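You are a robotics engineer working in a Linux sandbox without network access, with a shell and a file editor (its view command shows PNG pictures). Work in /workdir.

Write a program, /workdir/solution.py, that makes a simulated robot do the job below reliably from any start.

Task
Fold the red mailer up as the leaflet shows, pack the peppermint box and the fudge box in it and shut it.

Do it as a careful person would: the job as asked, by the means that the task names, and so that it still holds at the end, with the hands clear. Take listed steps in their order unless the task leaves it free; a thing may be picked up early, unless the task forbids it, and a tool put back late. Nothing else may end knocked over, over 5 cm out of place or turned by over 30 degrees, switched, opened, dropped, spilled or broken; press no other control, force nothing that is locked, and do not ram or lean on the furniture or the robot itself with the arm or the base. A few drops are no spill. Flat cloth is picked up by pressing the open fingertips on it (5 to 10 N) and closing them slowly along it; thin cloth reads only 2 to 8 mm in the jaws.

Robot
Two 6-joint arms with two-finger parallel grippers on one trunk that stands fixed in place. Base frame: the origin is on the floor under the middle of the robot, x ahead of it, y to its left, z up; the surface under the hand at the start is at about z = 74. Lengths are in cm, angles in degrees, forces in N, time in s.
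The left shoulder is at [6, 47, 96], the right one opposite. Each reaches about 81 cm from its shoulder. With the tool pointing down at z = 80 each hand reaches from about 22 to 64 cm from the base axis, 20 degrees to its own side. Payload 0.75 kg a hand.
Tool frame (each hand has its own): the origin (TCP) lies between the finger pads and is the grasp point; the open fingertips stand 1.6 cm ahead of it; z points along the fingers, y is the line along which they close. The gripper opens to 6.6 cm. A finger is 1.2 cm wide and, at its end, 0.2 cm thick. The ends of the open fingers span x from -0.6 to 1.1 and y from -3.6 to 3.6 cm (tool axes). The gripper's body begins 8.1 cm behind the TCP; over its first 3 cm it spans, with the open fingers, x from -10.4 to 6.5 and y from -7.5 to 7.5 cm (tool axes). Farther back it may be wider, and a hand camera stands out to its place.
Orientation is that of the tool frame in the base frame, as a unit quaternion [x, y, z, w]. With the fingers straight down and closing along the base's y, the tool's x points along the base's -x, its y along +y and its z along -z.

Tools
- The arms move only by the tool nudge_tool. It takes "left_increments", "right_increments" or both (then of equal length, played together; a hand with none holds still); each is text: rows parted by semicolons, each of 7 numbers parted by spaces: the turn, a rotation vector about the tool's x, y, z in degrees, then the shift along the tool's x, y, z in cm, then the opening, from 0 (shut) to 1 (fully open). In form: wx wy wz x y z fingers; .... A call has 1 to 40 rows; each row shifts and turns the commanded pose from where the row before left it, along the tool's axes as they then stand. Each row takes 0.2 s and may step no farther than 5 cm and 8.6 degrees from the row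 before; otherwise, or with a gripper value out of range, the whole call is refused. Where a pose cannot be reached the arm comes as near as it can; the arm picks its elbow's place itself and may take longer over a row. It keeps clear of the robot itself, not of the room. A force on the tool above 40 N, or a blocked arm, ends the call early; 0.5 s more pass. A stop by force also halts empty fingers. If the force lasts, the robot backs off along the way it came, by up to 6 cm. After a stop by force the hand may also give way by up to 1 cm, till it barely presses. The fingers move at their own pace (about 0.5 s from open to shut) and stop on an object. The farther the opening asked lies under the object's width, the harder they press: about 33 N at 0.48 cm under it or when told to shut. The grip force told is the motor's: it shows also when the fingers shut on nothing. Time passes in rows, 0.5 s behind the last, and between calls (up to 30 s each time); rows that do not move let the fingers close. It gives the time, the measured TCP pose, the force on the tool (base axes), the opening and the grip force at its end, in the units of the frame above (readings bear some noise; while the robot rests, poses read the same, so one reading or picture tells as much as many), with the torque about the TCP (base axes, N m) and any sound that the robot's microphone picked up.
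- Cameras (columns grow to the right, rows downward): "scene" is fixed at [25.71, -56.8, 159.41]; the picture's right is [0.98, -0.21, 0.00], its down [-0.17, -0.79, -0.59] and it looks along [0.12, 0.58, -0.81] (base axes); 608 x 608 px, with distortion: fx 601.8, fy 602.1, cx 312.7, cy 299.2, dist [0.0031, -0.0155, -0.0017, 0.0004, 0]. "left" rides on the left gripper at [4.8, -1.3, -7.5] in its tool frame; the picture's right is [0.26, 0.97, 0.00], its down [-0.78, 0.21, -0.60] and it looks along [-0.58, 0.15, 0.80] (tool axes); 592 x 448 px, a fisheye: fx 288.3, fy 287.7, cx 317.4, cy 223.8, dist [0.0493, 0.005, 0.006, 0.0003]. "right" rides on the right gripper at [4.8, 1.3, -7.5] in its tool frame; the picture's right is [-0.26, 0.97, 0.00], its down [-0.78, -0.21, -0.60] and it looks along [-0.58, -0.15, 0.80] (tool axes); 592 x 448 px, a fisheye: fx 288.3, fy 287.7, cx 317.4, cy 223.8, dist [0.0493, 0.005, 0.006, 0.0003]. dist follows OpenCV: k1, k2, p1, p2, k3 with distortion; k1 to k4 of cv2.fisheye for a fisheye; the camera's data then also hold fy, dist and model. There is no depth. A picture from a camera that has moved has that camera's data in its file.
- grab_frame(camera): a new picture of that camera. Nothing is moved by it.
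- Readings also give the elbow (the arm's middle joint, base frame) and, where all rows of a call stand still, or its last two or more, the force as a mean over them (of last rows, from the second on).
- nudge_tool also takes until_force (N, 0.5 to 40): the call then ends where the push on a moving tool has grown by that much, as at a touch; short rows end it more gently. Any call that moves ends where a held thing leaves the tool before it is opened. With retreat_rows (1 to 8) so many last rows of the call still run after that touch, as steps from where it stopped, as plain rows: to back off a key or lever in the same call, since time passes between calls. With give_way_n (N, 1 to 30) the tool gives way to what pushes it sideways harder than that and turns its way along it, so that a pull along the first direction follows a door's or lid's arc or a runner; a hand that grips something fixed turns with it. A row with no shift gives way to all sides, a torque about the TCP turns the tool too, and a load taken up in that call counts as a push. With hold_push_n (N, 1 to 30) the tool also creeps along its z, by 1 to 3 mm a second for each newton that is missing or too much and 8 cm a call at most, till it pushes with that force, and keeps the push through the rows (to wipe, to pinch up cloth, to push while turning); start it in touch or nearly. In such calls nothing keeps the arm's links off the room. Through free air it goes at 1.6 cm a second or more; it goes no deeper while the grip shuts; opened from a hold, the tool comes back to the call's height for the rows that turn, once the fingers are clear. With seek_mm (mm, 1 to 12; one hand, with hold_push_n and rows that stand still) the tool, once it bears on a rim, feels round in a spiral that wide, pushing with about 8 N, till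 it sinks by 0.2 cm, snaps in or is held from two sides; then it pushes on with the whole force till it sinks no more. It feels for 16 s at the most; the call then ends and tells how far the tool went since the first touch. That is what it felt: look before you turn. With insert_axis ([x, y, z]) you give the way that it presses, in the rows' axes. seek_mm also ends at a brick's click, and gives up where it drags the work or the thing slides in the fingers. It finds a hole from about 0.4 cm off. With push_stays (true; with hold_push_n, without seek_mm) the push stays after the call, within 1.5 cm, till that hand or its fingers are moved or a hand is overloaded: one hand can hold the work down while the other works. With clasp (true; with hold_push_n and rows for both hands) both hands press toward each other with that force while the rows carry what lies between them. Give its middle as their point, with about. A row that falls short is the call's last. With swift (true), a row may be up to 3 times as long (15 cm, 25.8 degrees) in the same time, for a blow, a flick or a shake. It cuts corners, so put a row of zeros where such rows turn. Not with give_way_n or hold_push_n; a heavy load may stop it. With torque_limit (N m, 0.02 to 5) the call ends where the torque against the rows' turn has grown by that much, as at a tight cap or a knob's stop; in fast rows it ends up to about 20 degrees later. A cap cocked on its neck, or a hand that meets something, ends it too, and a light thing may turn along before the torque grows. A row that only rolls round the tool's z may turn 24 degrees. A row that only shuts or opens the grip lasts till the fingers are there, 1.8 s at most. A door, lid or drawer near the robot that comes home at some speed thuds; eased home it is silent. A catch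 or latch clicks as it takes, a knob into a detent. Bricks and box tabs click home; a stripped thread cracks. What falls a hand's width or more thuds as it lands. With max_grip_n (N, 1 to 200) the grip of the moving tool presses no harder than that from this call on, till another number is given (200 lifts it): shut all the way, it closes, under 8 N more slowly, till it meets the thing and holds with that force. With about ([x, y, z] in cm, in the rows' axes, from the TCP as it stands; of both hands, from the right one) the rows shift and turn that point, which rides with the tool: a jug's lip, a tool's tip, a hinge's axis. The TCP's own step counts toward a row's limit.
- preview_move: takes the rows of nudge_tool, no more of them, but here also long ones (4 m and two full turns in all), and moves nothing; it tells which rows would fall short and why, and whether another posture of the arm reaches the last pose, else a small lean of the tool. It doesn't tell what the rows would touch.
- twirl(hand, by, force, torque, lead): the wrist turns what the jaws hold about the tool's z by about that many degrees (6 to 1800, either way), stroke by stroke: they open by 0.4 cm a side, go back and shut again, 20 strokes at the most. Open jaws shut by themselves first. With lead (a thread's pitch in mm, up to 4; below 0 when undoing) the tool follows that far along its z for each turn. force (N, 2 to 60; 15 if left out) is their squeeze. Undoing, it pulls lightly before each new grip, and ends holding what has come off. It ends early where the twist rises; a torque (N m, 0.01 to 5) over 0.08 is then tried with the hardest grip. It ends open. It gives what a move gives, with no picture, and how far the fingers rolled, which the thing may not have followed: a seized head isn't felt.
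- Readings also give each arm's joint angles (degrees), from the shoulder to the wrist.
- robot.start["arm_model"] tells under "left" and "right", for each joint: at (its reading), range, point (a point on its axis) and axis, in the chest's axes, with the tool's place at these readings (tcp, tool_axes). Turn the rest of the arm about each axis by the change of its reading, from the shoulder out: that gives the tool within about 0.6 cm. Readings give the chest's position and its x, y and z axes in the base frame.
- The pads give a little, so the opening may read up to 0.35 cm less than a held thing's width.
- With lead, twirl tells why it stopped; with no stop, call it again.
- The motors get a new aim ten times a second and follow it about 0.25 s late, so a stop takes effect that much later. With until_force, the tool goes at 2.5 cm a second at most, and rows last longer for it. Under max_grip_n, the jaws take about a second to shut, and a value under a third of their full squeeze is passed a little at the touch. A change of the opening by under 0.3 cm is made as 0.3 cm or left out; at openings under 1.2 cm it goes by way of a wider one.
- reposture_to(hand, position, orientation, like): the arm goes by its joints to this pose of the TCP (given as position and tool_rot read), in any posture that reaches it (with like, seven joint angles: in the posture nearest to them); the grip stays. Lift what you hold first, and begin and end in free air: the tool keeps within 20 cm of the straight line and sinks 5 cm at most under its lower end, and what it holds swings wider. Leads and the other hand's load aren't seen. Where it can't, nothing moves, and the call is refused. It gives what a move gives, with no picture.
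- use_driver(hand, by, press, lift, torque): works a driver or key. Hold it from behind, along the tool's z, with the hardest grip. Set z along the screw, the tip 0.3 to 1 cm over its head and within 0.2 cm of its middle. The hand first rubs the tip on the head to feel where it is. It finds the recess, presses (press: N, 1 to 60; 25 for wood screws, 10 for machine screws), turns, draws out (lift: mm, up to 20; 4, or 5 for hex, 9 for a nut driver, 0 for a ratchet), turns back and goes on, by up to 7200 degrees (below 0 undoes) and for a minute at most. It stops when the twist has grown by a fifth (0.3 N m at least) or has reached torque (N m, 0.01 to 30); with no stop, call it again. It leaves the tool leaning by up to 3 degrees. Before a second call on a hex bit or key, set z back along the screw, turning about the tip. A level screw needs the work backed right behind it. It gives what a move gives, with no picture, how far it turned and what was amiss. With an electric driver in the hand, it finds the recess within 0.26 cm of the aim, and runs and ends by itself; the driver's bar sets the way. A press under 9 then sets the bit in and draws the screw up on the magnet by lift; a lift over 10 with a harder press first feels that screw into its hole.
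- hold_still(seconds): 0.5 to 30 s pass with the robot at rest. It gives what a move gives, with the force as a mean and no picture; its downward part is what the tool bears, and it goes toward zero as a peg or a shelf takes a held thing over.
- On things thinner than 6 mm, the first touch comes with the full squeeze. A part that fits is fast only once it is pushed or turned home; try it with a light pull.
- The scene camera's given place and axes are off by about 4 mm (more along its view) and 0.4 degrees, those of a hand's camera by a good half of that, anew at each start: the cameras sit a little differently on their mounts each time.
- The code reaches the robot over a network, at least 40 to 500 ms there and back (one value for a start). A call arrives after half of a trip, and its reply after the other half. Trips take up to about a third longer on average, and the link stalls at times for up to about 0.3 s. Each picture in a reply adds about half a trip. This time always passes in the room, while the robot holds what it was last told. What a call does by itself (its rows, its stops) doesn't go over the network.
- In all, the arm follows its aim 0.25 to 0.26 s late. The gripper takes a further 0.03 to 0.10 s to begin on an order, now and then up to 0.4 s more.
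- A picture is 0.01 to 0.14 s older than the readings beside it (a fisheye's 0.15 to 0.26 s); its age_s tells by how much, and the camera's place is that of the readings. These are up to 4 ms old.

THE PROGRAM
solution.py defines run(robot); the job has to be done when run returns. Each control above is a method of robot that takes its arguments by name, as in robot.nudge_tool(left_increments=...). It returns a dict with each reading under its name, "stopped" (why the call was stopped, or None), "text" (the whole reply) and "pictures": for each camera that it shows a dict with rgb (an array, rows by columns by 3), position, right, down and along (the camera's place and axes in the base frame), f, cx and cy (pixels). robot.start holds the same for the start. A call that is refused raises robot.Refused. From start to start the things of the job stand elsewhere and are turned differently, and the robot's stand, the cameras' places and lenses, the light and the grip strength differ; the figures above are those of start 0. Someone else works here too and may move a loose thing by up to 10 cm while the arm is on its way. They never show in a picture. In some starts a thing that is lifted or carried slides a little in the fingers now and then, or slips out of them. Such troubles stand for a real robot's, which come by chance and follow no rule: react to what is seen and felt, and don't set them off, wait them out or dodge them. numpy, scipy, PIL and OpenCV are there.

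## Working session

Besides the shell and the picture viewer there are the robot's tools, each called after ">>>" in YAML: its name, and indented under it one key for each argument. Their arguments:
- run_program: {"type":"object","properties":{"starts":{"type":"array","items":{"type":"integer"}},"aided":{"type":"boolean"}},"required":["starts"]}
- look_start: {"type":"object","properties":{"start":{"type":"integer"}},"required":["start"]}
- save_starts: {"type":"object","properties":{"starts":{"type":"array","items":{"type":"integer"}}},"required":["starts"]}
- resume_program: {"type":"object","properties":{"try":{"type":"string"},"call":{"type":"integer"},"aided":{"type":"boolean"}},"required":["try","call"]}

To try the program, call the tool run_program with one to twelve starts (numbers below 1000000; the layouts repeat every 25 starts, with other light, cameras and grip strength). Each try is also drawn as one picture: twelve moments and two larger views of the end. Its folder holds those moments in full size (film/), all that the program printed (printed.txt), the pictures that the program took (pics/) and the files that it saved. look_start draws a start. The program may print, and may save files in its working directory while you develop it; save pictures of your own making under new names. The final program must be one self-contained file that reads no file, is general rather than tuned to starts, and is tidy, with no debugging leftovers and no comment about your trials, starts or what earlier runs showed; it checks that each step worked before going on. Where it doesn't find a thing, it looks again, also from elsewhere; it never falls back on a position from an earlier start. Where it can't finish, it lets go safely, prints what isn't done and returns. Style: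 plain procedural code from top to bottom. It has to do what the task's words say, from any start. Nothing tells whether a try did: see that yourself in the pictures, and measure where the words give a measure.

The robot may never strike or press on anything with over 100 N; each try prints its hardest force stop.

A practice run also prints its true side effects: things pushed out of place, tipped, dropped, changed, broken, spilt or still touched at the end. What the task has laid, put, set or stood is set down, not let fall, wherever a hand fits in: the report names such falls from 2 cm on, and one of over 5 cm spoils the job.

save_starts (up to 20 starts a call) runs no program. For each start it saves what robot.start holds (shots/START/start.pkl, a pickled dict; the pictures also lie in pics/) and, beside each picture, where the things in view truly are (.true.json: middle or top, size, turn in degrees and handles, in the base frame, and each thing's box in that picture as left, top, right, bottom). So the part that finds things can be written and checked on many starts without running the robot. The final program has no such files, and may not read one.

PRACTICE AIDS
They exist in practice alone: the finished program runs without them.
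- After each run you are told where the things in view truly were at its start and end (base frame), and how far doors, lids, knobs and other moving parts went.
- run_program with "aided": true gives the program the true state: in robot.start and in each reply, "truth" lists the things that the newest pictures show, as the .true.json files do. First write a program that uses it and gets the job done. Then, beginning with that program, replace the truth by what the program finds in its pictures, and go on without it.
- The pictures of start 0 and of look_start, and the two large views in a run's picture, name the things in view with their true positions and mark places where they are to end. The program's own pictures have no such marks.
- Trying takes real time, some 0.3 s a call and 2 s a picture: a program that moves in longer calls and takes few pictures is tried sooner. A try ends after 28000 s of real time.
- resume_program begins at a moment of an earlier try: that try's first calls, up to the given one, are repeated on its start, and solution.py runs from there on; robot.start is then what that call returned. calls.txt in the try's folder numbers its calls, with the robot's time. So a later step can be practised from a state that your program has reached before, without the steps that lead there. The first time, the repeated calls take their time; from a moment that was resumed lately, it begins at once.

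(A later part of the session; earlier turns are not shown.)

```bash
cd /workdir; cat src/f_fold.py
```

```text
# ---------------------------------------------------------------- folding
def other(hand):
    return HANDS[1 - HANDS.index(hand)]


def riding(name, st, **changed):
    """A stance given on the flat blank, carried along with a panel."""
    R, t = panel_frames({**S['fold'], **changed})[name]
    return R @ st[0] + t, R @ st[1], st[2], R @ st[3]


def back_off(hand, by, opening=0.8):
    """Opens the fingers and draws them back along their length."""
    move(squeeze=200, **{hand: shifted(aimed(hand), 0, opening=opening)})
    move(step=1.2, **{hand: shifted(aimed(hand), -by * aimed(hand)[1][:, 2])})


def hold_down(hand, u, v, lean):
    st = stance([u, v, CARD + 0.1], leaning(hand, lean, 0, 90))
    move(**{hand: shifted(st, 8 * UP)})
    press_down(8, **{hand: st})


def lift_ear(hand):
    """Bends a flat back ear up: one fingertip, set on the table, closes onto the cut edge and carries it up."""
    outward, R = A([0., SIDE[hand], 0]), leaning(hand, 7)
    outside = stance((8.3, SIDE[hand] * 15.5, 0), R, 1, SIDE[hand])
    move(**{hand: [shifted(outside, 8 * UP), shifted(outside, 1.5 * UP)]})
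    settle(hand, tries=1)
    move(step=0.3, **{hand: shifted(outside, 0.6 * UP)})
    move(step=0.1, **{hand: shifted(outside, -0.2 * UP)})
    state('down', [hand])
    move(squeeze=15, **{hand: shifted(aimed(hand), 0, opening=0)})
    state('closed', [hand])
    start, opening = where(hand)[0], max(S['reading'][hand + '_width'] / (2 * JAW) - 0.2, 0.1)
    rays = [np.cos(a) * outward + np.sin(a) * UP for a in np.linspace(0, 48, 13)[1:] * RAD]
    S['arm'][hand]['opening'] = opening
    move(step=0.16, squeeze=7, **{hand: [(start + 5.38 * (ray - outward), R, opening, -8 * ray) for ray in rays]})
    state('arc', [hand])
    move(squeeze=200, **{hand: shifted(aimed(hand), 0, opening=1)})
    move(step=1, **{hand: shifted(aimed(hand), 2.7 * outward)})


def overfold_ear(hand):
    """Goes under a lifted back ear and lays it right over, so that it springs back to upright."""
    s, ear = SIDE[hand], hand + ' back ear'

    def at(angle, r=3.9):
        point = on_panel(ear, (8.3, s * (EAR + r), 0), **{ear: angle})
        return stance(point, leaning(hand, np.interp(angle, [50, 130], [45, 25])), 0.6, s)
    move(**{hand: [at(22, 8), at(7, 7)]})
    move(step=0.6, **{hand: [at(9, 5), at(18, 4.2)] + [at(angle) for angle in np.linspace(30, 174, 17)]})
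    state('pushed')
    wait(3)
    move(step=0.8, **{hand: [at(angle) for angle in np.linspace(174, 75, 10)]})
    move(**{hand: shifted(aimed(hand), -9 * aimed(hand)[1][:, 2])})


def fold_back_ear(hand):
    ear = hand + ' back ear'
    for attempt in range(4):
        hold_down(other(hand), 8.3, -SIDE[hand] * 3, 22)
        if S['fold'][ear] < 15:
            lift_ear(hand)
        overfold_ear(hand)
        lift_off(other(hand), by=12)
        S['fold'][ear] = 100
        views = locate(3)
        scan(views, ear, [0, 10, 20, 35, 55, 100])
        if S['fold'][ear] == 100:
            return
        note('RETRY', ear, S['fold'][ear])
        bring_to(A([31.2, -4, -2 * RAD]))
    raise Trouble('the %s would not fold' % ear)


def ear_grip(hand, angle, lean):
    """The stance that pinches a folded back ear with the back wall at an angle."""
    ear = hand + ' back ear'
    point = on_panel(ear, (8.7, SIDE[hand] * (EAR + 2.7), CARD / 2), back=angle, floor=0, **{ear: 90})
    return stance(point, ry(-lean * RAD) @ leaning(hand, 0))


def raise_back(hand):
    helper = other(hand)
    hold_down(helper, -4.5, SIDE[helper] * 3, 30)
    first = ear_grip(hand, 0, -30)
    move(**{hand: shifted(first, 5 * UP, opening=0.8)})
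    move(step=1.2, **{hand: shifted(first, 0, opening=0.8)})
    move(**{hand: first})
    state('pinched')

    def swing(start, end):
        move(step=0.5, **{hand: [ear_grip(hand, angle, angle - 30) for angle in np.linspace(start, end, 19)]})
    swing(0, 85)
    look('scene'); state('raised')
    wait(15)
    swing(85, 46)
    look('scene'); state('back down')
    lift_off(helper, by=12)
    move(**{helper: shifted(front_approach(helper, 42, 7), 0, opening=1)})
    swing(46, -2)
    views = look(helper)
    tip = max(np.arange(26, 58), key=lambda angle: overlap(views, {**S['fold'], 'floor': angle, 'back': angle}))
    S['fold'].update({'floor': tip, 'back': tip})
    look('scene'); state('tipped %d' % tip)


def carried(st, place):
    """A stance as it will be when the mailer has been taken to another place."""
    R = S['axes'].T @ rz(place[2])
    return S['axes'].T @ (A([*place[:2], S['origin'][2]]) - S['origin']) + R @ st[0], R @ st[1], st[2], R @ st[3]


def carry_to(hand, place):
    """Takes the mailer, held by a wall, to another place just above the table."""
    grip = aimed(hand)
    path = [carried(shifted(grip, 0.4 * UP), key) for key in np.linspace(mailer_place(), place, 6)]
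    move(step=0.7, **{hand: path + [shifted(path[-1], -0.4 * UP)]})
    place_mailer(*place)


def front_grip(hand, tip, angle):
    """The stance that pinches the front wall from its top edge."""
    s = SIDE[hand]
    R = tool([np.cos(4 * RAD), -s * np.sin(4 * RAD), 0], [0, 0, s])
    return riding('front', stance((-9.4, s * 1.4, CARD / 2), R), floor=tip, front=angle)


def front_approach(hand, tip, short):
    """The open hand short of the tipped, unfolded front wall, steep enough to clear the robot's platform."""
    point = on_panel('front', (-9.4 - short, SIDE[hand] * 1.4, CARD / 2), floor=tip, front=0)
    return stance(point, front_grip(hand, 63, 0)[1], 0.75)


def raise_front(hand):
    helper, tip = other(hand), S['fold']['floor']
    move(step=1.2, **{hand: [front_approach(hand, tip, 4), front_approach(hand, tip, 0)]})
    move(**{hand: shifted(aimed(hand), 0, opening=0)})
    look('scene'); state('pinched')
    back_off(helper, 0)
    move(**{helper: [shifted(aimed(helper), 6 * UP), shifted(aimed(helper), [0, SIDE[helper] * 16, 9])]})
    settle(helper, tries=0)

    def carry(*keys):
        move(step=0.6, **{hand: [carried(front_grip(hand, key[0], key[1]), key[2:])
                                 for a, b in zip(keys, keys[1:]) for key in np.linspace(a, b, 6)[1:]]})
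        place_mailer(*keys[-1][2:])
    near, there = (30.5, SIDE[hand] * 5, SIDE[hand] * 8 * RAD), (36, SIDE[hand] * 2, SIDE[hand] * 10 * RAD)
    carry((tip - 4, 67 - tip, *mailer_place()), (25, 58, 32, *near[1:]), (8, 95, *near), (2, 125, *near))
    look('scene'); state('front up')
    carry((2, 125, *near), (1, 147, *near))
    look('scene'); state('pressed')
    wait(30)
    look('scene'); state('pressed')
    carry((1, 147, *near), (2, 105, *near), (2, 100, *there), (0, 88, *there))
    S['fold'].update({'floor': 0, 'front': 88, 'back': 26})
    look('scene'); state('upright')
    point, R = aimed(hand)[:2]
    pad = point - 0.8 * R[:, 2]

    def aside(lean, push):
        turn = rx(-SIDE[hand] * lean * RAD)
        return pad + turn @ (point - pad), turn @ R, 0, -push * UP
    move(squeeze=8, **{hand: [aside(0, 3), aside(26, 3), aside(23, 3)]})
    move(squeeze=200, **{hand: aside(23, 1)})
    look('scene'); state('aside')


def check(hand, *creases):
    """Refits the mailer's place and the named creases to what one hand sees from where it is."""
    settle(hand, tries=0)
    views = look(hand)
    fit_roughly(views)
    agree = fit_mailer(views, creases)
    belief('fit %.2f' % agree); state('  ', []); keep('check', views)
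    return views


def ear_sweep(hand):
    R = leaning(hand, 30, 0, 90)
    return [stance((u, SIDE[hand] * v, 3), R, 0.75, -SIDE[hand]) for u, v in
            ((-8.6, 12.6), (-6.3, 12.6), (-3.6, 12.2), (-2, 10.2), (-1.9, 8), (-2.6, 6.5))]


def fold_front_ear(hand):
    """One finger of the open gripper sweeps the ear round; closing then clamps it against the wall."""
    s = SIDE[hand]
    move(**{hand: shifted(ear_sweep(hand)[0], [3, s * 4, 10], opening=1)})
    check(hand, 'front', 'back')
    path = ear_sweep(hand)
    move(**{hand: shifted(path[0], [0, s * 2, 4])})
    move(step=1, **{hand: path[0]})
    move(step=0.6, **{hand: path[1:]})
    look('scene'); state('swept')
    move(step=0.4, squeeze=10, **{hand: stance((-5.45, s * 6.5, 3), path[0][1])})
    move(squeeze=200, **{hand: aimed(hand)})
    look('scene'); state('pinched')
    S['fold'][hand + ' front ear'] = 172


def leave_front_ear(hand):
    path = ear_sweep(hand)
    move(step=0.6, **{hand: path[:2:-1]})
    move(**{hand: shifted(aimed(hand), [0, SIDE[hand] * 5, 10], opening=1)})
    S['fold'][hand + ' front ear'] = 100
    look('scene'); state('let go')


def on_side(hand, outer, bend, reach, u=-0.8):
    """A point on the outer face of an inner wall, for angles of the outer wall and of each of the two top creases."""
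    return on_panel(hand + ' inner', (u, SIDE[hand] * (16.8 + reach), 0),
                    **{hand + ' outer': outer, hand + ' top': bend, hand + ' inner': bend})


def start_side(hand, u=-2):
    """Goes under a side wall while the mailer is tipped, and bends the wall up until it stays standing."""
    s = SIDE[hand]

    def at(outer, bend, reach, lean):
        R = ry(-np.interp(outer, [35, 88], [0, 22]) * RAD) @ leaning(hand, lean)
        return stance(on_side(hand, outer, bend, reach, u), R, 0.6, s)
    under = stance([u, s * 22, 0.6], leaning(hand, 45), 0.6, s)
    move(**{hand: [shifted(under, [0, s * 4, 7]), shifted(under, [0, s * 3.5, 0.5])]})
    helper, hinge = other(hand), A([0, -s * SIDE_WALL, 0])
    grip, roll = aimed(helper), rx(s * 5 * RAD)
    move(step=0.3, **{helper: (hinge + roll @ (grip[0] - hinge) + 0.2 * UP, roll @ grip[1], *grip[2:])})
    settle(hand, tries=1)
    move(step=0.6, **{hand: [shifted(under, [0, s * 2, 0]), under]})
    look('scene'); state('under')
    keys = [(8, 4, 4.6, 45), (20, 5, 4.5, 45), (35, 7, 4.4, 45), (55, 8, 4.4, 40), (75, 9, 4.4, 30), (88, 16, 4.4, 20)]
    move(step=0.6, **{hand: at(*keys[0])})
    move(step=0.3, **{helper: grip})
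    look('scene'); state('set down')
    for part in (keys[1:3], keys[3:5], keys[5:]):
        move(step=0.6, **{hand: [at(*key) for key in part]})
        look('scene'); state('pushed')
    wait(3)
    move(step=1, **{hand: [at(*key) for key in keys[:1:-1]]})
    move(**{hand: shifted(aimed(hand), [0, s * 4, 7])})
    S['fold'].update({hand + ' outer': 48, hand + ' top': 5, hand + ' inner': 3})
    look('scene'); state('let go')


def right_back_wall(hand):
    """Pinches a back ear and turns the back wall upright by it."""
    first = ear_grip(hand, S['fold']['back'], max(S['fold']['back'] - 52, -15))
    move(**{hand: shifted(first, -8 * first[1][:, 2], opening=1)})
    check(hand, 'back', hand + ' back ear')
    angle = S['fold']['back']
    first = ear_grip(hand, angle, angle - 52)
    move(step=1.2, **{hand: [shifted(first, -4 * first[1][:, 2], opening=0.8), shifted(first, 0, opening=0.8)]})
    settle(hand, tries=1)
    move(**{hand: first})
    look('scene'); state('ear pinched')
    move(step=0.5, **{hand: [ear_grip(hand, a, a - 52) for a in np.linspace(angle, 92, 13)]})
    move(step=0.1, **{hand: [shifted(aimed(hand), -0.2 * UP), shifted(aimed(hand), -0.2 * UP, -3 * UP)]})
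    S['fold'].update({'back': 90, hand + ' back ear': 90})
    look('scene'); state('back upright')


def wall_grip(hand, height, opening=0.0):
    """The stance that pinches a double side wall, the large camera turned away from the lid."""
    return stance([0, SIDE[hand] * EAR, height], ry(-14 * RAD) @ leaning(hand, 0, 0, 180), opening)


def roll_side(hand):
    """Rolls the inner wall over the ears with one finger."""
    s, R = SIDE[hand], wall_grip(hand, 0)[1]

    def at(outer, top, inner, reach=4.8):
        point = on_panel(hand + ' inner', (0, s * (16.8 + reach), 0),
                         **{hand + ' outer': outer, hand + ' top': top, hand + ' inner': inner})
        return stance(point, R, 1, s)
    first = at(42, 3, 3)
    move(**{hand: [shifted(first, [0, s * 2.5, 7]), shifted(first, [0, s * 2.5, 0])]})
    settle(hand, tries=2)
    for part in (((60, 7, 7), (75, 9, 9), (88, 15, 12), (89, 45, 12), (88, 70, 12), (88, 95, 12)), ((88, 95, 30, 5.1), (88, 95, 48, 5.4)), ((88, 95, 62, 5.5),)):
        move(step=0.6, **{hand: [at(*key) for key in part]})
        look('scene'); state('rolled')


def close_side(hand):
    """The inner finger alone draws the inner wall's foot across the floor; then the outer finger closes in."""
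    s, R = SIDE[hand], wall_grip(hand, 0)[1]
    for opening in (0.6, 0.4, 0.3, 0.2, 0):
        move(step=0.25, squeeze=200, **{hand: stance((0, s * min(7.4 + JAW * opening + 1.6 * (opening < 0.5) * (1 - 2 * opening), EAR), 1.2), R, opening)})
        look('scene'); state('drawn %.0f' % S['reading'][hand + '_grip_force'])
    wait(1)
    S['fold'].update({hand + ' outer': 90, hand + ' top': 70, hand + ' inner': 110, hand + ' front ear': 90,
                      hand + ' back ear': 90})
    look('scene'); state('pinched %.0f %.2f' % (S['reading'][hand + '_grip_force'], S['reading'][hand + '_width']))


def square_walls(hand):
    """While the other hand clamps the first side wall: pushes the front wall upright, then takes the back ear again."""
    s, R = SIDE[hand], leaning(hand, 25, 0, 90)
    back_off(hand, 7)
    S['fold'].update({'front': 83, 'back': 83})
    move(**{hand: stance((-8.5, s * 8, 14), R, 1, -s)})
    check(hand, 'front', 'back')
    before = stance((-8, s * 3.5, 4.5), R, 0.75, -s)
    move(**{hand: before})
    move(step=0.3, **{hand: shifted(before, [2.1, 0, 0])})
    look('scene', hand); state('front pushed')
    move(**{hand: [before, shifted(before, [0, s * 3, 7])]})
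    S['fold']['front'] = 90
    right_back_wall(hand)


def seat_side(hand):
    """Strokes the inner wall down so that its tabs enter the slots, then presses on the wall's top till they click."""
    S['clicks'] = 0
    grip = shifted(where(hand), 0)
    for squeeze, push in ((10, 12), (10, 18), (10, 24), (7, 24)):
        move(step=0.05, squeeze=squeeze, **{hand: pressing(hand, -push * UP)})
        wait(0.5)
        look('scene'); state('pushed %d g%.0f' % (S['clicks'], S['reading'][hand + '_grip_force']))
        if S['clicks'] or where(hand)[0][2] < grip[0][2] - 0.45:
            break
    move(**{hand: pressing(hand, 0 * UP)})
    top = A([0.3, where(hand)[0][1] - SIDE[hand] * 0.1, 6.75])
    move(squeeze=200, **{hand: shifted(aimed(hand), 0, opening=0.5)})
    move(step=1, **{hand: stance(top + 2 * UP, grip[1], 0.5)})
    look('scene'); state('released')
    move(**{hand: stance(top + 2 * UP, grip[1], 0.04)})
    settle(hand, tries=2)
    move(step=0.15, **{hand: stance(top - 0.1 * UP, grip[1], 0.04)})
    for push in (10, 19):
        move(step=0.05, **{hand: pressing(hand, -push * UP)})
        look('scene'); state('pressed %d' % S['clicks'])
    lift_off(hand)
    S['fold'].update({hand + ' top': 88, hand + ' inner': 92})
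    if not S['clicks']:
        raise Trouble('the %s side wall did not lock' % hand)
```

```bash
cd /workdir; cat src/g_shut.py src/dev.py exp.py
```

```text
# ---------------------------------------------------------------- shutting
def wall_hold(hand, opening=0.0):
    """The stance that holds the box by a side wall, clear of the lid's wings and flap."""
    return stance([-1.2, SIDE[hand] * EAR, 4], ry(-34 * RAD) @ leaning(hand, 0, 0, 180), opening)


def take_wall(hand):
    grip = wall_hold(hand, 0.6)
    move(**{hand: shifted(grip, -6 * grip[1][:, 2])})
    move(step=1.2, **{hand: grip})
    settle(hand, tries=1)
    move(**{hand: wall_hold(hand)})
    look('scene'); state('wall held')


def flap_grip(hand, angle, lid=0):
    """The stance that pinches the tuck flap from the side."""
    s = SIDE[hand]
    R = tool((-np.sin(25 * RAD), -s * np.cos(25 * RAD), 0), (0, 0, s))
    return riding('flap', stance((26, s * 6.4, CARD / 2), R), flap=angle, lid=lid)


def fold_flap(hand):
    first = flap_grip(hand, 0)
    move(**{hand: shifted(first, -9 * first[1][:, 2], opening=1)})
    check(hand, 'lid', 'flap')
    move(step=1.2, **{hand: shifted(first, 0, opening=0.8)})
    settle(hand, tries=1)
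    move(**{hand: first})
    look('scene'); state('flap pinched')
    for a, b in ((0, 60), (60, 110), (110, 142)):
        move(step=0.5, **{hand: [flap_grip(hand, angle) for angle in np.linspace(a, b, 9)[1:]]})
        look('scene'); state('turned')
    wait(15)
    move(step=0.5, **{hand: [flap_grip(hand, angle) for angle in np.linspace(142, 80, 9)[1:]]})
    back_off(hand, 8, 0.6)
    S['fold']['flap'] = 80
    look('scene'); state('let go')


def wing_sweep(hand):
    R = leaning(hand, 58, 0, 90)
    return [stance((u, SIDE[hand] * v, 11.8), R, 0.9, SIDE[hand]) for u, v in
            ((8.6, 12.8), (5.9, 12.8), (3.2, 12.2), (1.7, 10), (1.6, 7.5), (2.5, 5.6))]


def fold_wing(hand):
    """One finger sweeps the wing round; closing then clamps it against the lid."""
    s, path = SIDE[hand], wing_sweep(hand)
    move(**{hand: [shifted(path[2], [0, s * 9, 4]), shifted(path[0], [0, s * 6, 3])]})
    move(step=1.2, **{hand: path[0]})
    move(step=0.6, **{hand: path[1:4]})
    look('scene'); state('swept')
    move(step=0.6, **{hand: path[4:]})
    look('scene'); state('swept')
    move(step=0.4, squeeze=10, **{hand: stance((5.45, s * 5.2, 11.8), path[0][1])})
    move(squeeze=200, **{hand: aimed(hand)})
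    look('scene'); state('pinched')
    wait(3)
    move(step=0.6, **{hand: path[:2:-1]})
    move(**{hand: shifted(aimed(hand), [0, s * 8, 4])})
    S['fold'][hand + ' wing'] = 97
    look('scene'); state('let go')


def ridge_grip(hand, lid, flap=112, gap=3.5, press=0):
    """The stance with the front fingertip on the flap and the rear one behind the lid, either side of their crease."""
    R = ry(-max(lid - 25, -15) * RAD) @ leaning(hand, 25, 0, -90)
    point = on_panel('flap', (26.2, SIDE[hand] * 1.5, -0.1), lid=lid, flap=flap)
    return stance(point, R, gap / (2 * JAW), -SIDE[hand], -press * UP)


def tuck_in(hand):
    """Squeezes lid and flap together at their crease, swings the flap in behind the front wall and lets it go."""
    first = ridge_grip(hand, 0, S['fold']['flap'], 5.6)
    move(**{hand: [shifted(first, [-4, SIDE[hand] * 3, 6]), shifted(first, 3 * UP)]})
    move(step=0.5, **{hand: [first, ridge_grip(hand, 2, 95, 5), ridge_grip(hand, 6, 105, 4.4, 2)]})
    look('scene'); state('on flap')
    move(step=0.3, **{hand: ridge_grip(hand, 10, 110, 3.9, 3)})

    def squeezed(lid):
        return shifted(ridge_grip(hand, lid), 0, -4 * UP, 0)
    move(squeeze=10, **{hand: squeezed(10)})
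    look('scene'); state('squeezed')
    for a, b in ((10, 30), (30, 50), (50, 60), (60, 69)):
        move(step=0.4, **{hand: [squeezed(lid) for lid in np.linspace(a, b, 5)[1:]]})
        look('scene'); state('swung')

    point, R = where(hand)[:2]
    gap = S['reading'][hand + '_width']
    rear = point + SIDE[hand] * gap / 2 * R[:, 1]
    S['arm'][hand]['opening'] = gap / (2 * JAW)

    def on_lid(point, lean, opening=0.8, push=2):
        return stance(point, ry(-lean * RAD) @ leaning(hand, 25, 0, -90), opening, SIDE[hand], -push * UP)
    move(step=0.3, squeeze=200, **{hand: [on_lid(rear, 34, 0.58), on_lid(rear, 22, 0.7), on_lid(rear, 10)]})
    look('scene'); state('opened')
    for z, push in ((8.5, 2), (7.5, 2), (6.7, 2), (6.5, 8)):
        move(step=0.2, **{hand: on_lid([*rear[:2], z], 10, push=push)})
        look('scene'); state('pressed')
    wait(5)
    lift_off(hand, by=8)
    look('scene'); state('off')
import os, pickle, glob, time
SH={'red mailer front wall':'F','red mailer back wall':'B','red mailer lid':'L','red mailer tuck flap':'T'}
for s_,a_ in(('left','l'),('right','r')):
    for n_,b_ in (('front ear','fe'),('back ear','be'),('outer wall','o'),('wall top','t'),('inner wall','i'),('lid wing','w')): SH[f'red mailer {s_} {n_}']=a_+b_
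np.set_printoptions(precision=2,suppress=True,linewidth=200)
def note(*a):
    with open('log.txt','a') as f: print(*a,file=f)
def note_heard(reply):
    if reply.get('heard'): note('HEARD',S['robot'].n,reply['heard'])
def state(tag,hands=HANDS):
    s=''
    for t in sorted(S['reading'].get('truth',[]),key=lambda t:SH.get(t['name'],'')):
        if t['name']=='red mailer':
            p=S['axes'].T@(A(t['centre'])-S['origin']); s=f"M({p[0]:.1f},{p[1]:.1f},{p[2]:.1f},y{t['yaw']+90-mailer_place()[2]/RAD:.0f},t{t['tilt']:.0f}) "+s
        elif t['name'].endswith(' box') and S.get('boxes',1):
            p=S['axes'].T@(A(t['centre'])-S['origin'])
            if S.get('boxes',1)==1: s+=f"{t['name'][0]}({t['centre'][0]},{t['centre'][1]},{p[2]:.1f},y{t['yaw']:.0f},t{t['tilt']:.0f}) "
            else: s+=f"{t['name'][0]}({p[0]:.1f},{p[1]:.1f},{p[2]:.1f},y{t['yaw']-mailer_place()[2]/RAD:.0f},t{t['tilt']:.0f}) "
        elif t['name'] in SH and abs(t['now'])>0.9 and not (S.get('quiet') and SH[t['name']][-1] in 'eoti'): s+=f"{SH[t['name']]}={t['now']:.0f} "
    for h in hands:
        p=where(h)[0]; e=p-aimed(h)[0]; f=S['axes'].T@A(S['reading'][h+'_wrist_force'])
        s+=f"|{h[0]} {p[0]:.1f},{p[1]:.1f},{p[2]:.1f} e{e[0]:.1f},{e[1]:.1f},{e[2]:.1f} f{np.linalg.norm(f):.0f} "
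        if S['arm'][h]['opening']<0.05 and S['reading'][h+'_width']>0.05 or abs(S['arm'][h]['opening']*6.6-S['reading'][h+'_width'])>.2: s+=f"w{S['reading'][h+'_width']:.2f} "
    note(tag,s)
class Counter:
    def __init__(self,robot,n): self.r=robot; self.n=n; self.start=robot.start; self.Refused=robot.Refused
    def __getattr__(self,k):
        def f(**kw):
            self.n+=1; return getattr(self.r,k)(**kw)
        return f
def stages(robot,steps):
    first=0
    if robot.start['clock']>0:
        t0=robot.start['clock']; me=os.getcwd().split('_')[-1]; best=None
        for f in sorted(glob.glob('/workdir/runs/*_%s/ck_*.pkl'%me))[::-1]:
            dt=abs(float(f.split('ck_')[1][:-4])-t0)
            if dt>4: continue
            c=pickle.load(open(f,'rb')); dp=sum(np.linalg.norm(A(c['S']['reading'][h+'_position'])-robot.start[h+'_position']) for h in HANDS)
            if dp<2 and (best is None or dp+0.2*dt<best[0]-1e-6): best=(dp+0.2*dt,f,c)
        if best is None: raise SystemExit('no checkpoint')
        d=best[2]; note('from',best[1][14:],'%.2f'%best[0]); d['S']['reading'].update({k:v for k,v in robot.start.items() if k!='pictures'})
        S.update(d['S']); S['robot']=Counter(robot,d['n']); first=[s.__name__ for s in steps].index(d['name'])+1
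    else: set_up(Counter(robot,0))
    for s in steps[first:]:
        try: s()
        except Trouble as e: note('TROUBLE',s.__name__,e); return
        look('scene'); wait(0.5); S['reading'].pop('pictures',None)
        pickle.dump(dict(S={k:v for k,v in S.items() if k!='robot'},n=S['robot'].n,name=s.__name__),open('ck_%.1f.pkl'%S['reading']['clock'],'wb'))
        state('== %s done, call %d, t=%.0f'%(s.__name__,S['robot'].n,S['reading']['clock']))
        bad=judge(s.__name__)
        if bad:
            note('BAD',s.__name__,bad); S['bad']=S.get('bad',0)+1
            if S['bad']>=4: return
WANT={'ear1':dict(lbe=(84,110)),'ear2':dict(rbe=(84,110)),'front1':dict(F=(82,96)),'ear3':dict(rfe=(160,180)),'back2':dict(B=(84,96)),
 'side1':dict(ro=(35,70),rfe=(84,112)),'roll1':dict(ro=(84,95),ri=(85,125)),'square':dict(F=(84,95),B=(84,95)),'seat1':dict(rt=(76,99),ri=(80,104)),
 'ear4':dict(lfe=(84,112),lbe=(84,112)),'side2':dict(lo=(35,70)),'close2':dict(lo=(84,95),li=(85,125)),'seat2':dict(lt=(76,99),li=(80,104)),
 'flap':dict(T=(62,92)),'wing1':dict(lw=(90,106)),'wing2':dict(rw=(90,106)),'tuck':dict(L=(86,94),T=(84,96))}
def judge(name):
    T={SH.get(t['name'],t['name']):t.get('now',t) for t in S['reading'].get('truth',[])}; out=''
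    for k,(a,b) in WANT.get(name,{}).items():
        if k in T and not a<=T[k]<=b: out+=f'{k}={T[k]:.0f} '
    if 'red mailer' in T and name not in('back1','sweets'):
        t=T['red mailer']; p=S['axes'].T@(A(t['centre'])-S['origin']); y=t['yaw']+90-mailer_place()[2]/RAD
        if np.hypot(*p[:2])>1.8 or abs(y)>6 or t['tilt']>6: out+='M(%.1f,%.1f,y%.0f,t%.0f) '%(*p[:2],y,t['tilt'])
    return out

MY={'front':'F','back':'B','lid':'L','flap':'T'}
for s_,a_ in(('left','l'),('right','r')):
    for n_,b_ in (('front ear','fe'),('back ear','be'),('outer','o'),('top','t'),('inner','i'),('wing','w')): MY[f'{s_} {n_}']=a_+b_
def belief(tag):
    note(tag,'place',mailer_place()/[1,1,RAD],' '.join(f'{MY[k]}={v:.0f}' for k,v in S['fold'].items() if abs(v)>0.9))
def true_fold():
    inv={v:k for k,v in MY.items()}
    return {inv[SH[t['name']]]:t['now'] for t in S['reading'].get('truth',[]) if t['name'] in SH}
def overlay(view,name=None):
    im=np.ascontiguousarray(view['rgb'][...,::-1]); p,R=camera_at_mailer(view)
    for q in pixels(view,(rim_points(S['fold'])[0]-p)@R):
        if np.all(np.abs(q)<2000): cv2.circle(im,(int(round(q[0])),int(round(q[1]))),0,(0,255,255),-1)
    for q in (view['edges'][1] if 'edges' in view else []): cv2.circle(im,(int(round(q[0])),int(round(q[1]))),1,(255,80,0),-1)
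    if name: cv2.imwrite(name,im)
    return im
def keep(tag,views):
    pickle.dump(dict(S={k:v for k,v in S.items() if k!='robot'},views=[{k:v for k,v in w.items() if k not in('red','light','votes')} for w in views]),open('v_%s_%.0f.pkl'%(tag.replace(' ','_'),S['reading']['clock']),'wb'))
STD=set(['heard','clock','stopped','text','pictures','truth','chest position','chest axes'])
def note_call(reply,rows):
    odd={k:v for k,v in reply.items() if k not in STD and not any(k.startswith(h+'_') or k.startswith(h+' joints allow') for h in HANDS)}
    with open('calls_log.txt','a') as f:
        print(S['robot'].n,'%.0f'%reply['clock'],{h[0]:len(r) for h,r in rows.items()},*[np.round((joints_for(h,*S['arm'][h]['sent'])-read_joints(h))/RAD,1) for h in HANDS],odd or '',file=f)
    if odd: note('ODD',S['robot'].n,odd)
def sweets():
    clear_room(); S['boxes']=0
def first_drag():
    locate(6)
    bring_to(A([31.2,-4,-2*RAD]))
def ear1(): fold_back_ear('left')
def ear2(): fold_back_ear('right')
def back1(): raise_back('right')
def front1(): raise_front('left')
def ear3(): fold_front_ear('right')
def back2():
    back_off('left',7)
    right_back_wall('left')
def side1():
    leave_front_ear('right')
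    check('right','front','back','right front ear','right back ear')
    start_side('right')
def roll1(): roll_side('right'); close_side('right')
def square(): square_walls('left')
def seat1(): seat_side('right')
def ear4():
    move(right=[wall_grip('right',9,.8),wall_grip('right',3,.8)])
    move(right=wall_grip('right',3))
    look('scene'); state('held')
    back_off('left',7)
    move(left=shifted(aimed('left'),[0,6,6]))
    carry_to('right',A([38,-2,-9*RAD]))
    S['fold']['left back ear']=95
    fold_front_ear('left')
    wait(3)
    leave_front_ear('left')
def side2():
    check('left','left front ear','left back ear')
    start_side('left')
def roll2(): roll_side('left')
def close2(): close_side('left')
def seat2(): seat_side('left')
def hold3():
    S['quiet']=1
    move(left=shifted(aimed('left'),[0,8,6]))
    carry_to('right',A([39.5,0,0]))
    back_off('right',9)
    stand_by('left')
    look_inside('right')
    stand_by('right')
def pack1():
    S['boxes']=2; S.setdefault('sweets',{}); pack('peppermint box',CARD)
def pack2(): pack('fudge box',CARD+1.7)
def flap():
    take_wall('right')
    move(left=stance((-2,20,20),leaning('left',40),1))
    fold_flap('left')
def wing1(): fold_wing('left')
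def wing2():
    take_wall('left')
    back_off('right',8)
    move(right=shifted(aimed('right'),[0,-8,0]))
    fold_wing('right')
def free():
    carry_to('left',A([37,0,0]))
    back_off('left',8)
    move(left=shifted(aimed('left'),[0,8,3]))
    check('right','lid','flap','left wing','right wing')
def tuck(): tuck_in('left')
def run(robot): stages(robot,[survey,sweets,first_drag,ear1,ear2,back1,front1,ear3,back2,side1,roll1,square,seat1,ear4,side2,roll2,close2,seat2,hold3,pack1,pack2,flap,wing1,wing2,free,tuck])
```

```bash
cd /workdir; cat src/e_sweets.py; cat sm.sh lg.sh mk.sh off.py
```

```text
# ---------------------------------------------------------------- the boxes of sweets
# Size of each box, and of its green part from the top down: a label, or the whole box.
SWEETS = {'peppermint box': ((13.5, 4.8, 1.7), (8.6, 2.6, 0)), 'fudge box': ((10.5, 5.2, 1.8), (10.5, 5.2, 1.8))}
DOWN = np.diag([-1., 1, -1])


def rays(cam, uv):
    """Directions, in the camera's axes, of picture places."""
    xy = (uv - [cam['cx'], cam['cy']]) / [cam['f'], cam['fy']]
    r = np.linalg.norm(xy, axis=1) + 1e-9
    a, d = np.arctan(r), cam['dist']
    if cam['model'] == 'fisheye':
        for _ in range(8):
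            a = r / (1 + a ** 2 * (d[0] + a ** 2 * (d[1] + a ** 2 * (d[2] + a ** 2 * d[3]))))
    return np.column_stack([xy * (np.sin(a) / r)[:, None], np.cos(a)])


def green_shapes(view):
    rgb = cv2.GaussianBlur(view['rgb'].astype(np.float32), (0, 0), 0.8)
    green = (rgb[..., 1] - np.maximum(rgb[..., 0], rgb[..., 2])) / (rgb[..., 1] + 20) > 0.13
    green = cv2.morphologyEx(green.astype(np.uint8), cv2.MORPH_CLOSE, np.ones((9, 9)))
    shapes = cv2.findContours(green, cv2.RETR_EXTERNAL, cv2.CHAIN_APPROX_SIMPLE)[0]
    return [cv2.convexHull(shape)[:, 0].astype(float) for shape in shapes if cv2.contourArea(shape) > 30]


def sight(name, views, floor=0):
    """The best sighting of a box lying at a height over the table: how far off its size is, and x, y, angle."""
    (_, _, height), (length, width, depth) = SWEETS[name]
    top, best = S['origin'][2] + floor + height, (np.inf, None)
    for view in views:
        p, R = camera_pose(view)
        for shape in green_shapes(view):
            ways = rays(view, shape) @ R.T
            if ways[:, 2].max() > -0.15:
                continue
            plans = [(p + ways * (z - p[2]) / ways[:, 2:])[:, :2].astype(np.float32) for z in (top, top - depth - 0.01)]
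            area, plan = cv2.intersectConvexConvex(*plans)
            if area < 3:
                continue
            (x, y), sides, angle = cv2.minAreaRect(plan)
            angle = (angle + 90 * (sides[1] > sides[0])) * RAD
            ends = A([(u, v, 0) for u in (-6, -5.5, -5, 5, 5.5, 6) for v in np.linspace(-1.5, 1.5, 7)])
            red = sample(view['red'], pixels(view, (ends @ rz(angle).T + [x, y, top] - p) @ R))
            striped = 0.15 < np.mean(np.nan_to_num(red) > 0.25) < 0.8
            miss = abs(max(sides) / length - 1) + abs(min(sides) / width - 1) + 0.5 * (depth == 0 and not striped)
            if miss < best[0] and 15 < x < 75 and abs(y) < 62:
                best = miss, A([x, y, angle])
    return best


def from_base(point, R, opening):
    """The stance for a point given by the base's x and y and the height over the table."""
    return stance(S['axes'].T @ (A(point) - [*S['origin'][:2], 0]), S['axes'].T @ R, opening)


def ease(hand, st):
    """How well a stance suits the arm: below 0 it is out of reach or too near the robot's platform."""
    try:
        q = motor_angles(hand, *st[:2])
    except Trouble:
        return -9
    corners = A([(x, y, -9.7) for x in (-3, 3) for y in (-7.5, 7.5)] + [(-10.4, 0, -10), (6.5, 0, -9)])
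    corners = (corners @ st[1].T + st[0]) @ S['axes'].T + S['origin']
    room = np.maximum(corners[:, 0] - 17, corners[:, 2] - 83).min() - 2.3
    return min(room / 4, (HIGHEST - q).min() / 0.15 - 0.2, (q - LOWEST).min() / 0.15 - 0.5, 1)


def stand_by(*hands):
    """Raises the hands and takes them to their own sides."""
    paths = {}
    for hand in hands:
        here = aimed(hand)
        paths[hand] = [shifted(here, max(16 - here[0][2], 0) * UP, opening=1),
                       from_base((28, SIDE[hand] * 35, 20), DOWN, 1)]
    move(step=3.5, squeeze=200, **paths)


def search_for(name):
    """Looks over both sides of the table, from several places, till a box is seen."""
    for x, y, roll in ((28, 35, 0), (36, 42, 45), (42, 28, -40), (44, 36, 100)):
        move(step=3.5, **{hand: from_base((x, SIDE[hand] * y, 20), leaning(hand, 0, 0, roll), 1) for hand in HANDS})
        miss, place = sight(name, look('scene', *HANDS))
        if miss < 0.45:
            return place
    raise Trouble('the %s is not to be seen' % name)


def sweet_grip(hand, place):
    """The tool axes, in the base frame, that suit best to take a box across its width."""
    options = []
    for flip in (0, np.pi):
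        for along in (0, 15, -15, 30, -30):
            for across in (0, 9, -9):
                R = rz(place[2] + flip) @ rx(across * RAD) @ ry(along * RAD) @ DOWN
                room = min(ease(hand, from_base((*place[:2], z), R, 1)) for z in (0.5, 9))
                options.append((min(room, 0.7) - abs(along) / 50 - abs(across) / 20 - 5 * (room < 0), along, R))
    score, along, R = max(options, key=lambda option: option[0])
    if score < -4:
        raise Trouble('a box of sweets is out of reach')
    return R, ry(along * RAD) @ DOWN


def pick_up(name):
    """Finds a box, takes it and lifts it; returns the hand and the tool's axes in the box's."""
    place = S['sweets'].get(name)
    for attempt in range(8):
        if place is None:
            place = search_for(name)
        hand = HANDS[int(place[1] < 0)]
        R, held = sweet_grip(hand, place)
        move(step=3.5, **{hand: from_base(A([*place[:2], 10]) + 2.5 * R[:, 0] * [1, 1, 0], R, 1)})
        settle(hand, tries=0)
        views = look(hand)
        miss, seen = sight(name, views); keep('sweet', views); note('sight', name, '%.2f' % miss, seen)
        if miss > 0.25 or np.linalg.norm(seen[:2] - place[:2]) > 2.5 or abs(np.sin(seen[2] - place[2])) > 0.3:
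            place = seen if miss < 0.25 or miss < 1 and attempt % 2 == 0 else None
            continue
        place = seen
        R, held = sweet_grip(hand, place)
        grip = from_base((*place[:2], 0.4 + JAW * abs(R[2, 1])), R, 1)
        move(**{hand: [shifted(grip, 8 * UP), shifted(grip, 3 * UP)]})
        settle(hand, tries=2)
        down = move(step=0.5, **{hand: grip}) and where(hand)[0][2] < grip[0][2] + 0.6
        if down:
            move(squeeze=200, **{hand: shifted(grip, 0, opening=0)})
            state('gripped', [hand])
            if holds(hand, name) and move(step=0.8, **{hand: shifted(grip, 4 * UP, opening=0)}) and holds(hand, name):
                return hand, held
        move(**{hand: shifted(where(hand), 0, opening=1)})
        move(**{hand: shifted(grip, 10 * UP)})
    raise Trouble('the %s could not be picked up' % name)


def holds(hand, name):
    return -0.7 < S['reading'][hand + '_width'] - SWEETS[name][0][1] < 0.35


def holding(hand, held, point, tilt=0):
    """The stance that has the held box's middle at a point, its length along v, its far side tilted up."""
    options = []
    for turn in (-90, 90):
        box = ry(-tilt * RAD) @ rz(SIDE[hand] * turn * RAD)
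        options.append(stance(point - 0.4 * box[:, 2], box @ held))
    return options[0] if ease(hand, options[0]) > 0 else options[1]


def in_the_way(name):
    length, width = SWEETS[name][0][:2]
    x, y, angle = S['sweets'][name]
    rim = A([(u, v, 0) for u in np.linspace(-0.5, 0.5, 7) * length for v in (-width / 2, width / 2)])
    rim = rim @ rz(angle).T + [x, y, 0]
    return x < 28 or np.any(np.abs(rim[:, 1]) < np.where(rim[:, 0] < 48, 32, 19))


def put_aside(name):
    """Moves a box out of the room that the folding needs."""
    for attempt in range(4):
        hand, held = pick_up(name)
        spot = (49, SIDE[hand] * 42)
        there = holding(hand, held, from_base((*spot, 0.9), DOWN, 0)[0])
        S['sweets'][name] = None
        done = move(step=2, **{hand: shifted(there, 3 * UP)}) and move(step=0.4, **{hand: there})
        if done:
            S['sweets'][name] = A([*spot, mailer_place()[2] + np.pi / 2])
        move(**{hand: shifted(aimed(hand), 0, opening=1)})
        look('scene'); state('parked %s' % done, [hand])
        stand_by(hand)
        if done:
            return
    raise Trouble('the %s could not be moved aside' % name)


def clear_room():
    S['sweets'] = {}
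    for name in SWEETS:
        S['sweets'][name] = search_for(name)
    note('sweets', S['sweets']); state('  ', [])
    for name in SWEETS:
        if in_the_way(name):
            put_aside(name)


def look_inside(hand):
    """Looks into the open mailer from above its front wall and refits its place."""
    move(step=3.5, **{hand: stance((-7, SIDE[hand] * 5, 16), ry(-5 * RAD) @ leaning(hand, 12), 1)})
    return check(hand, 'lid')


def pack(name, floor):
    """Lays a box in the mailer. The hand leans back to pass between the front wall and the upright lid."""
    tilt, middle = np.interp(floor, [0.3, 2], [24, 21]), A([np.interp(floor, [0.3, 2], [2.1, 1.3]), 0, floor + 2.3])
    for attempt in range(4):
        hand, held = pick_up(name)
        S['sweets'][name] = None
        there = holding(hand, held, middle, tilt)
        over = shifted(there, [-1, 0, 9.6 - middle[2]])
        done = move(step=2, **{hand: [shifted(aimed(hand), 5 * UP), shifted(over, [-1, SIDE[hand] * 18, 0]), over]})
        if done:
            settle(hand, tries=1)
            keep('held', look(hand, 'scene')); state('over', [hand])
            done = move(step=0.6, **{hand: [shifted(there, [-0.4, 0, 4]), shifted(there, 2 * UP), there]})
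            look('scene'); state('down', [hand])
        opening = (SWEETS[name][0][1] + 0.45) / (2 * JAW)
        move(**{hand: shifted(aimed(hand), 0, opening=opening)})
        look('scene'); state('opened', [hand])
        move(step=0.8, **{hand: [shifted(aimed(hand), 2.5 * UP), shifted(over, 0, opening=opening)]})
        views = look_inside(hand)
        miss, seen = sight(name, views, floor)
        note('packed', '%.2f' % miss, None if seen is None else S['axes'].T @ (A([*seen[:2], 0]) - S['origin']))
        stand_by(hand)
        if miss < 1 and np.all(np.abs(S['axes'].T @ (A([*seen[:2], 0]) - S['origin']))[:2] < [5, 8]):
            return
    raise Trouble('the %s could not be packed' % name)
#!/bin/bash
# summary of the last run: per start the last stage and anything flagged
cd /workdir; n=${1:-$(ls runs | tail -1 | cut -c1-3)}; for d in runs/${n}_*; do echo "# $d $(grep '^==' $d/log.txt | tail -1 | cut -d' ' -f2,5,6) $(tail -1 $d/printed.txt | cut -c1-120)"; grep -E '^(BAD|TROUBLE|stop|ODD|RETRY)' $d/log.txt | cut -c1-130 | head -${2:-6}; done
#!/bin/bash
cd /workdir; n=$(ls runs | tail -1 | cut -c1-3); for d in runs/${n}_*; do echo "# $d"; cat $d/log.txt; done
#!/bin/bash
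cd /workdir; cat src/[a-z]_*.py src/dev.py $1 > solution.py; python3 -c "import solution"
import pickle,glob,json
from solution import *
import solution
def load(path):
    d=pickle.load(open(glob.glob(path)[0],'rb')); S.clear(); S.update(d['S']); vs=[]
    for v in d['views']:
        S['reading']=d['S']['reading']; w=prepared(v,'scene'); w.update(name=v['name'],q=v['q']); vs.append(w)
    return vs
def true_place(n):
    T={t['name']:t for t in json.load(open(f'/workdir/shots/{n}/pics/000_scene.true.json'))['things']}
    c=A(T['red mailer']['centre'][:2]); P=[];Q=[]
    inv={v:k for k,v in MY.items()}
    for k,t in T.items():
        if 'handles' in t and 'flap' not in k:
            nm=inv[SH[k]]; s=SIDE[nm.split()[0]]
            Q.append((0,s*22.23) if 'inner' in nm else (18.63,s*13.3) if 'wing' in nm else (8.28 if 'back' in nm else -8.28,s*13.94)); P.append(t['handles'][0][:2])
    P=A(P)-c;Q=A(Q); a=np.arctan2((Q[:,0]*P[:,1]-Q[:,1]*P[:,0]).sum(),(P*Q).sum())
    return A([*c,a])

# ---- gripper clearance checker (tool axes, origin at the mid tip)
def _box(x0,x1,y0,y1,d0,d1,h=0.7):
    g=np.stack(np.meshgrid(*[np.linspace(a,b,int(abs(b-a)/h)+2) for a,b in((x0,x1),(y0,y1),(-d0,-d1))]),-1).reshape(-1,3)
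    return g
def grip_points(o):
    P=[];N=[]
    for f in(1,-1):
        for d in np.arange(0,9.7,0.25):
            w=min(0.5+0.315*d,2.85);t=min(0.2+0.4*d,2.4)
            for x in np.linspace(-w,w,int(2*w/0.3)+2):
                for y in np.linspace(0,t,int(t/0.3)+2): P.append((x,f*(JAW*o+y),-d));N.append('f%+d'%f)
    for n,b in(('rail',(-3,3,-7.5,7.5,9.7,12.7)),('body',(-3,3,-4,4,12.7,22)),('cam',(3,6.5,-3,3,9,12.5)),('big',(-10.4,-3,-2.5,2.5,10,15))):
        g=_box(*b);P+=list(g);N+=[n]*len(g)
    return A(P),A(N)
_GP={}
def clear(hand,st,lim=0.8,**changed):
    o=round(st[2],2)
    if o not in _GP:_GP[o]=grip_points(o)
    L,N=_GP[o];P=L@st[1].T+st[0];out=[]
    fr=panel_frames({**S['fold'],**changed})
    for name in PANELS:
        R,t=fr[name];Q=(P-t)@R;dz=np.abs(Q[:,2]-.15)-.15;i=np.flatnonzero(dz<lim)
        if not len(i):continue
        poly=A(PANELS[name][3]);a=poly;b=np.roll(poly,-1,0);e=b-a;q=Q[i,:2][:,None]-a
        tt=np.clip((q*e).sum(-1)/(e*e).sum(-1),0,1);de=np.linalg.norm(q-tt[...,None]*e,axis=-1).min(1)
        cr=e[:,0]*q[...,1]-e[:,1]*q[...,0];ins=(cr>=0).all(1)|(cr<=0).all(1)
        d=np.where(ins,dz[i],np.hypot(de,np.maximum(dz[i],0)))
        if d.min()<lim:
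            j=i[d<max(d.min(),0)+0.03];k=j[np.argmin(L[j,2])]
            out.append('%s %.1f(%s d%.1f)'%(MY.get(name,name),d.min(),N[k],-L[k,2]))
    k=P[:,2].argmin()
    if P[k,2]<lim:out.append('table %.1f(%s d%.1f)'%(P[k,2],N[k],-L[k,2]))
    B=P@S['axes'].T+S['origin'];m=np.maximum(B[:,0]-17,B[:,2]-83)
    if m.min()<2:out.append('platform %.1f(%s)'%(m.min(),N[m.argmin()]))
    try:
        R=S['axes']@st[1];q=np.round(joints_for(hand,S['origin']+S['axes']@st[0]-TIP*R[:,2],R)/RAD).astype(int)
        bad=np.any(q*RAD<LOWEST)or np.any(q*RAD>HIGHEST)
        out.append('q'+str(q.tolist())+(' BAD' if bad else ''))
    except Trouble: out.append('UNREACHABLE')
    return '; '.join(out)
def pts(st):
    o=round(st[2],2)
    if o not in _GP:_GP[o]=grip_points(o)
    return _GP[o][0][::5]@st[1].T+st[0]
def apart(a,b):
    from scipy.spatial import cKDTree
    return cKDTree(pts(a)).query(pts(b))[0].min()
def margin(hand,st,skip=1.5,body=2.3,fold=None,stride=3):
    """least clearance of all but the tip; also joint check"""
    o=round(st[2],2)
    if o not in _GP:_GP[o]=grip_points(o)
    L,N=_GP[o];L=L[::stride];L=L[L[:,2]<-skip];P=L@st[1].T+st[0]
    best=min((P[:,2]-np.where(L[:,2]<-8.9,body,0)).min(),3)
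    B=P@S['axes'].T+S['origin'];best=min(best,np.maximum(B[:,0]-17,B[:,2]-83).min()-1)
    fr=panel_frames({**S['fold'],**(fold or {})})
    for name in PANELS:
        R,t=fr[name];Q=(P-t)@R;dz=np.abs(Q[:,2]-.15)-.15;i=np.flatnonzero(dz<best)
        if not len(i):continue
        poly=A(PANELS[name][3]);a=poly;b=np.roll(poly,-1,0);e=b-a;q=Q[i,:2][:,None]-a
        tt=np.clip((q*e).sum(-1)/(e*e).sum(-1),0,1);de=np.linalg.norm(q-tt[...,None]*e,axis=-1).min(1)
        cr=e[:,0]*q[...,1]-e[:,1]*q[...,0];ins=(cr>=0).all(1)|(cr<=0).all(1)
        best=min(best,np.where(ins,dz[i],np.hypot(de,np.maximum(dz[i],0))).min())
    return best
def joints(hand,st):
    try:
        R=S['axes']@st[1];q=joints_for(hand,S['origin']+S['axes']@st[0]-TIP*R[:,2],R)
    except Trouble: return None
    if np.any(q<LOWEST+.1)or np.any(q>HIGHEST-.05) or q[4]<15*RAD: return None
    return np.round(q/RAD).astype(int)
```

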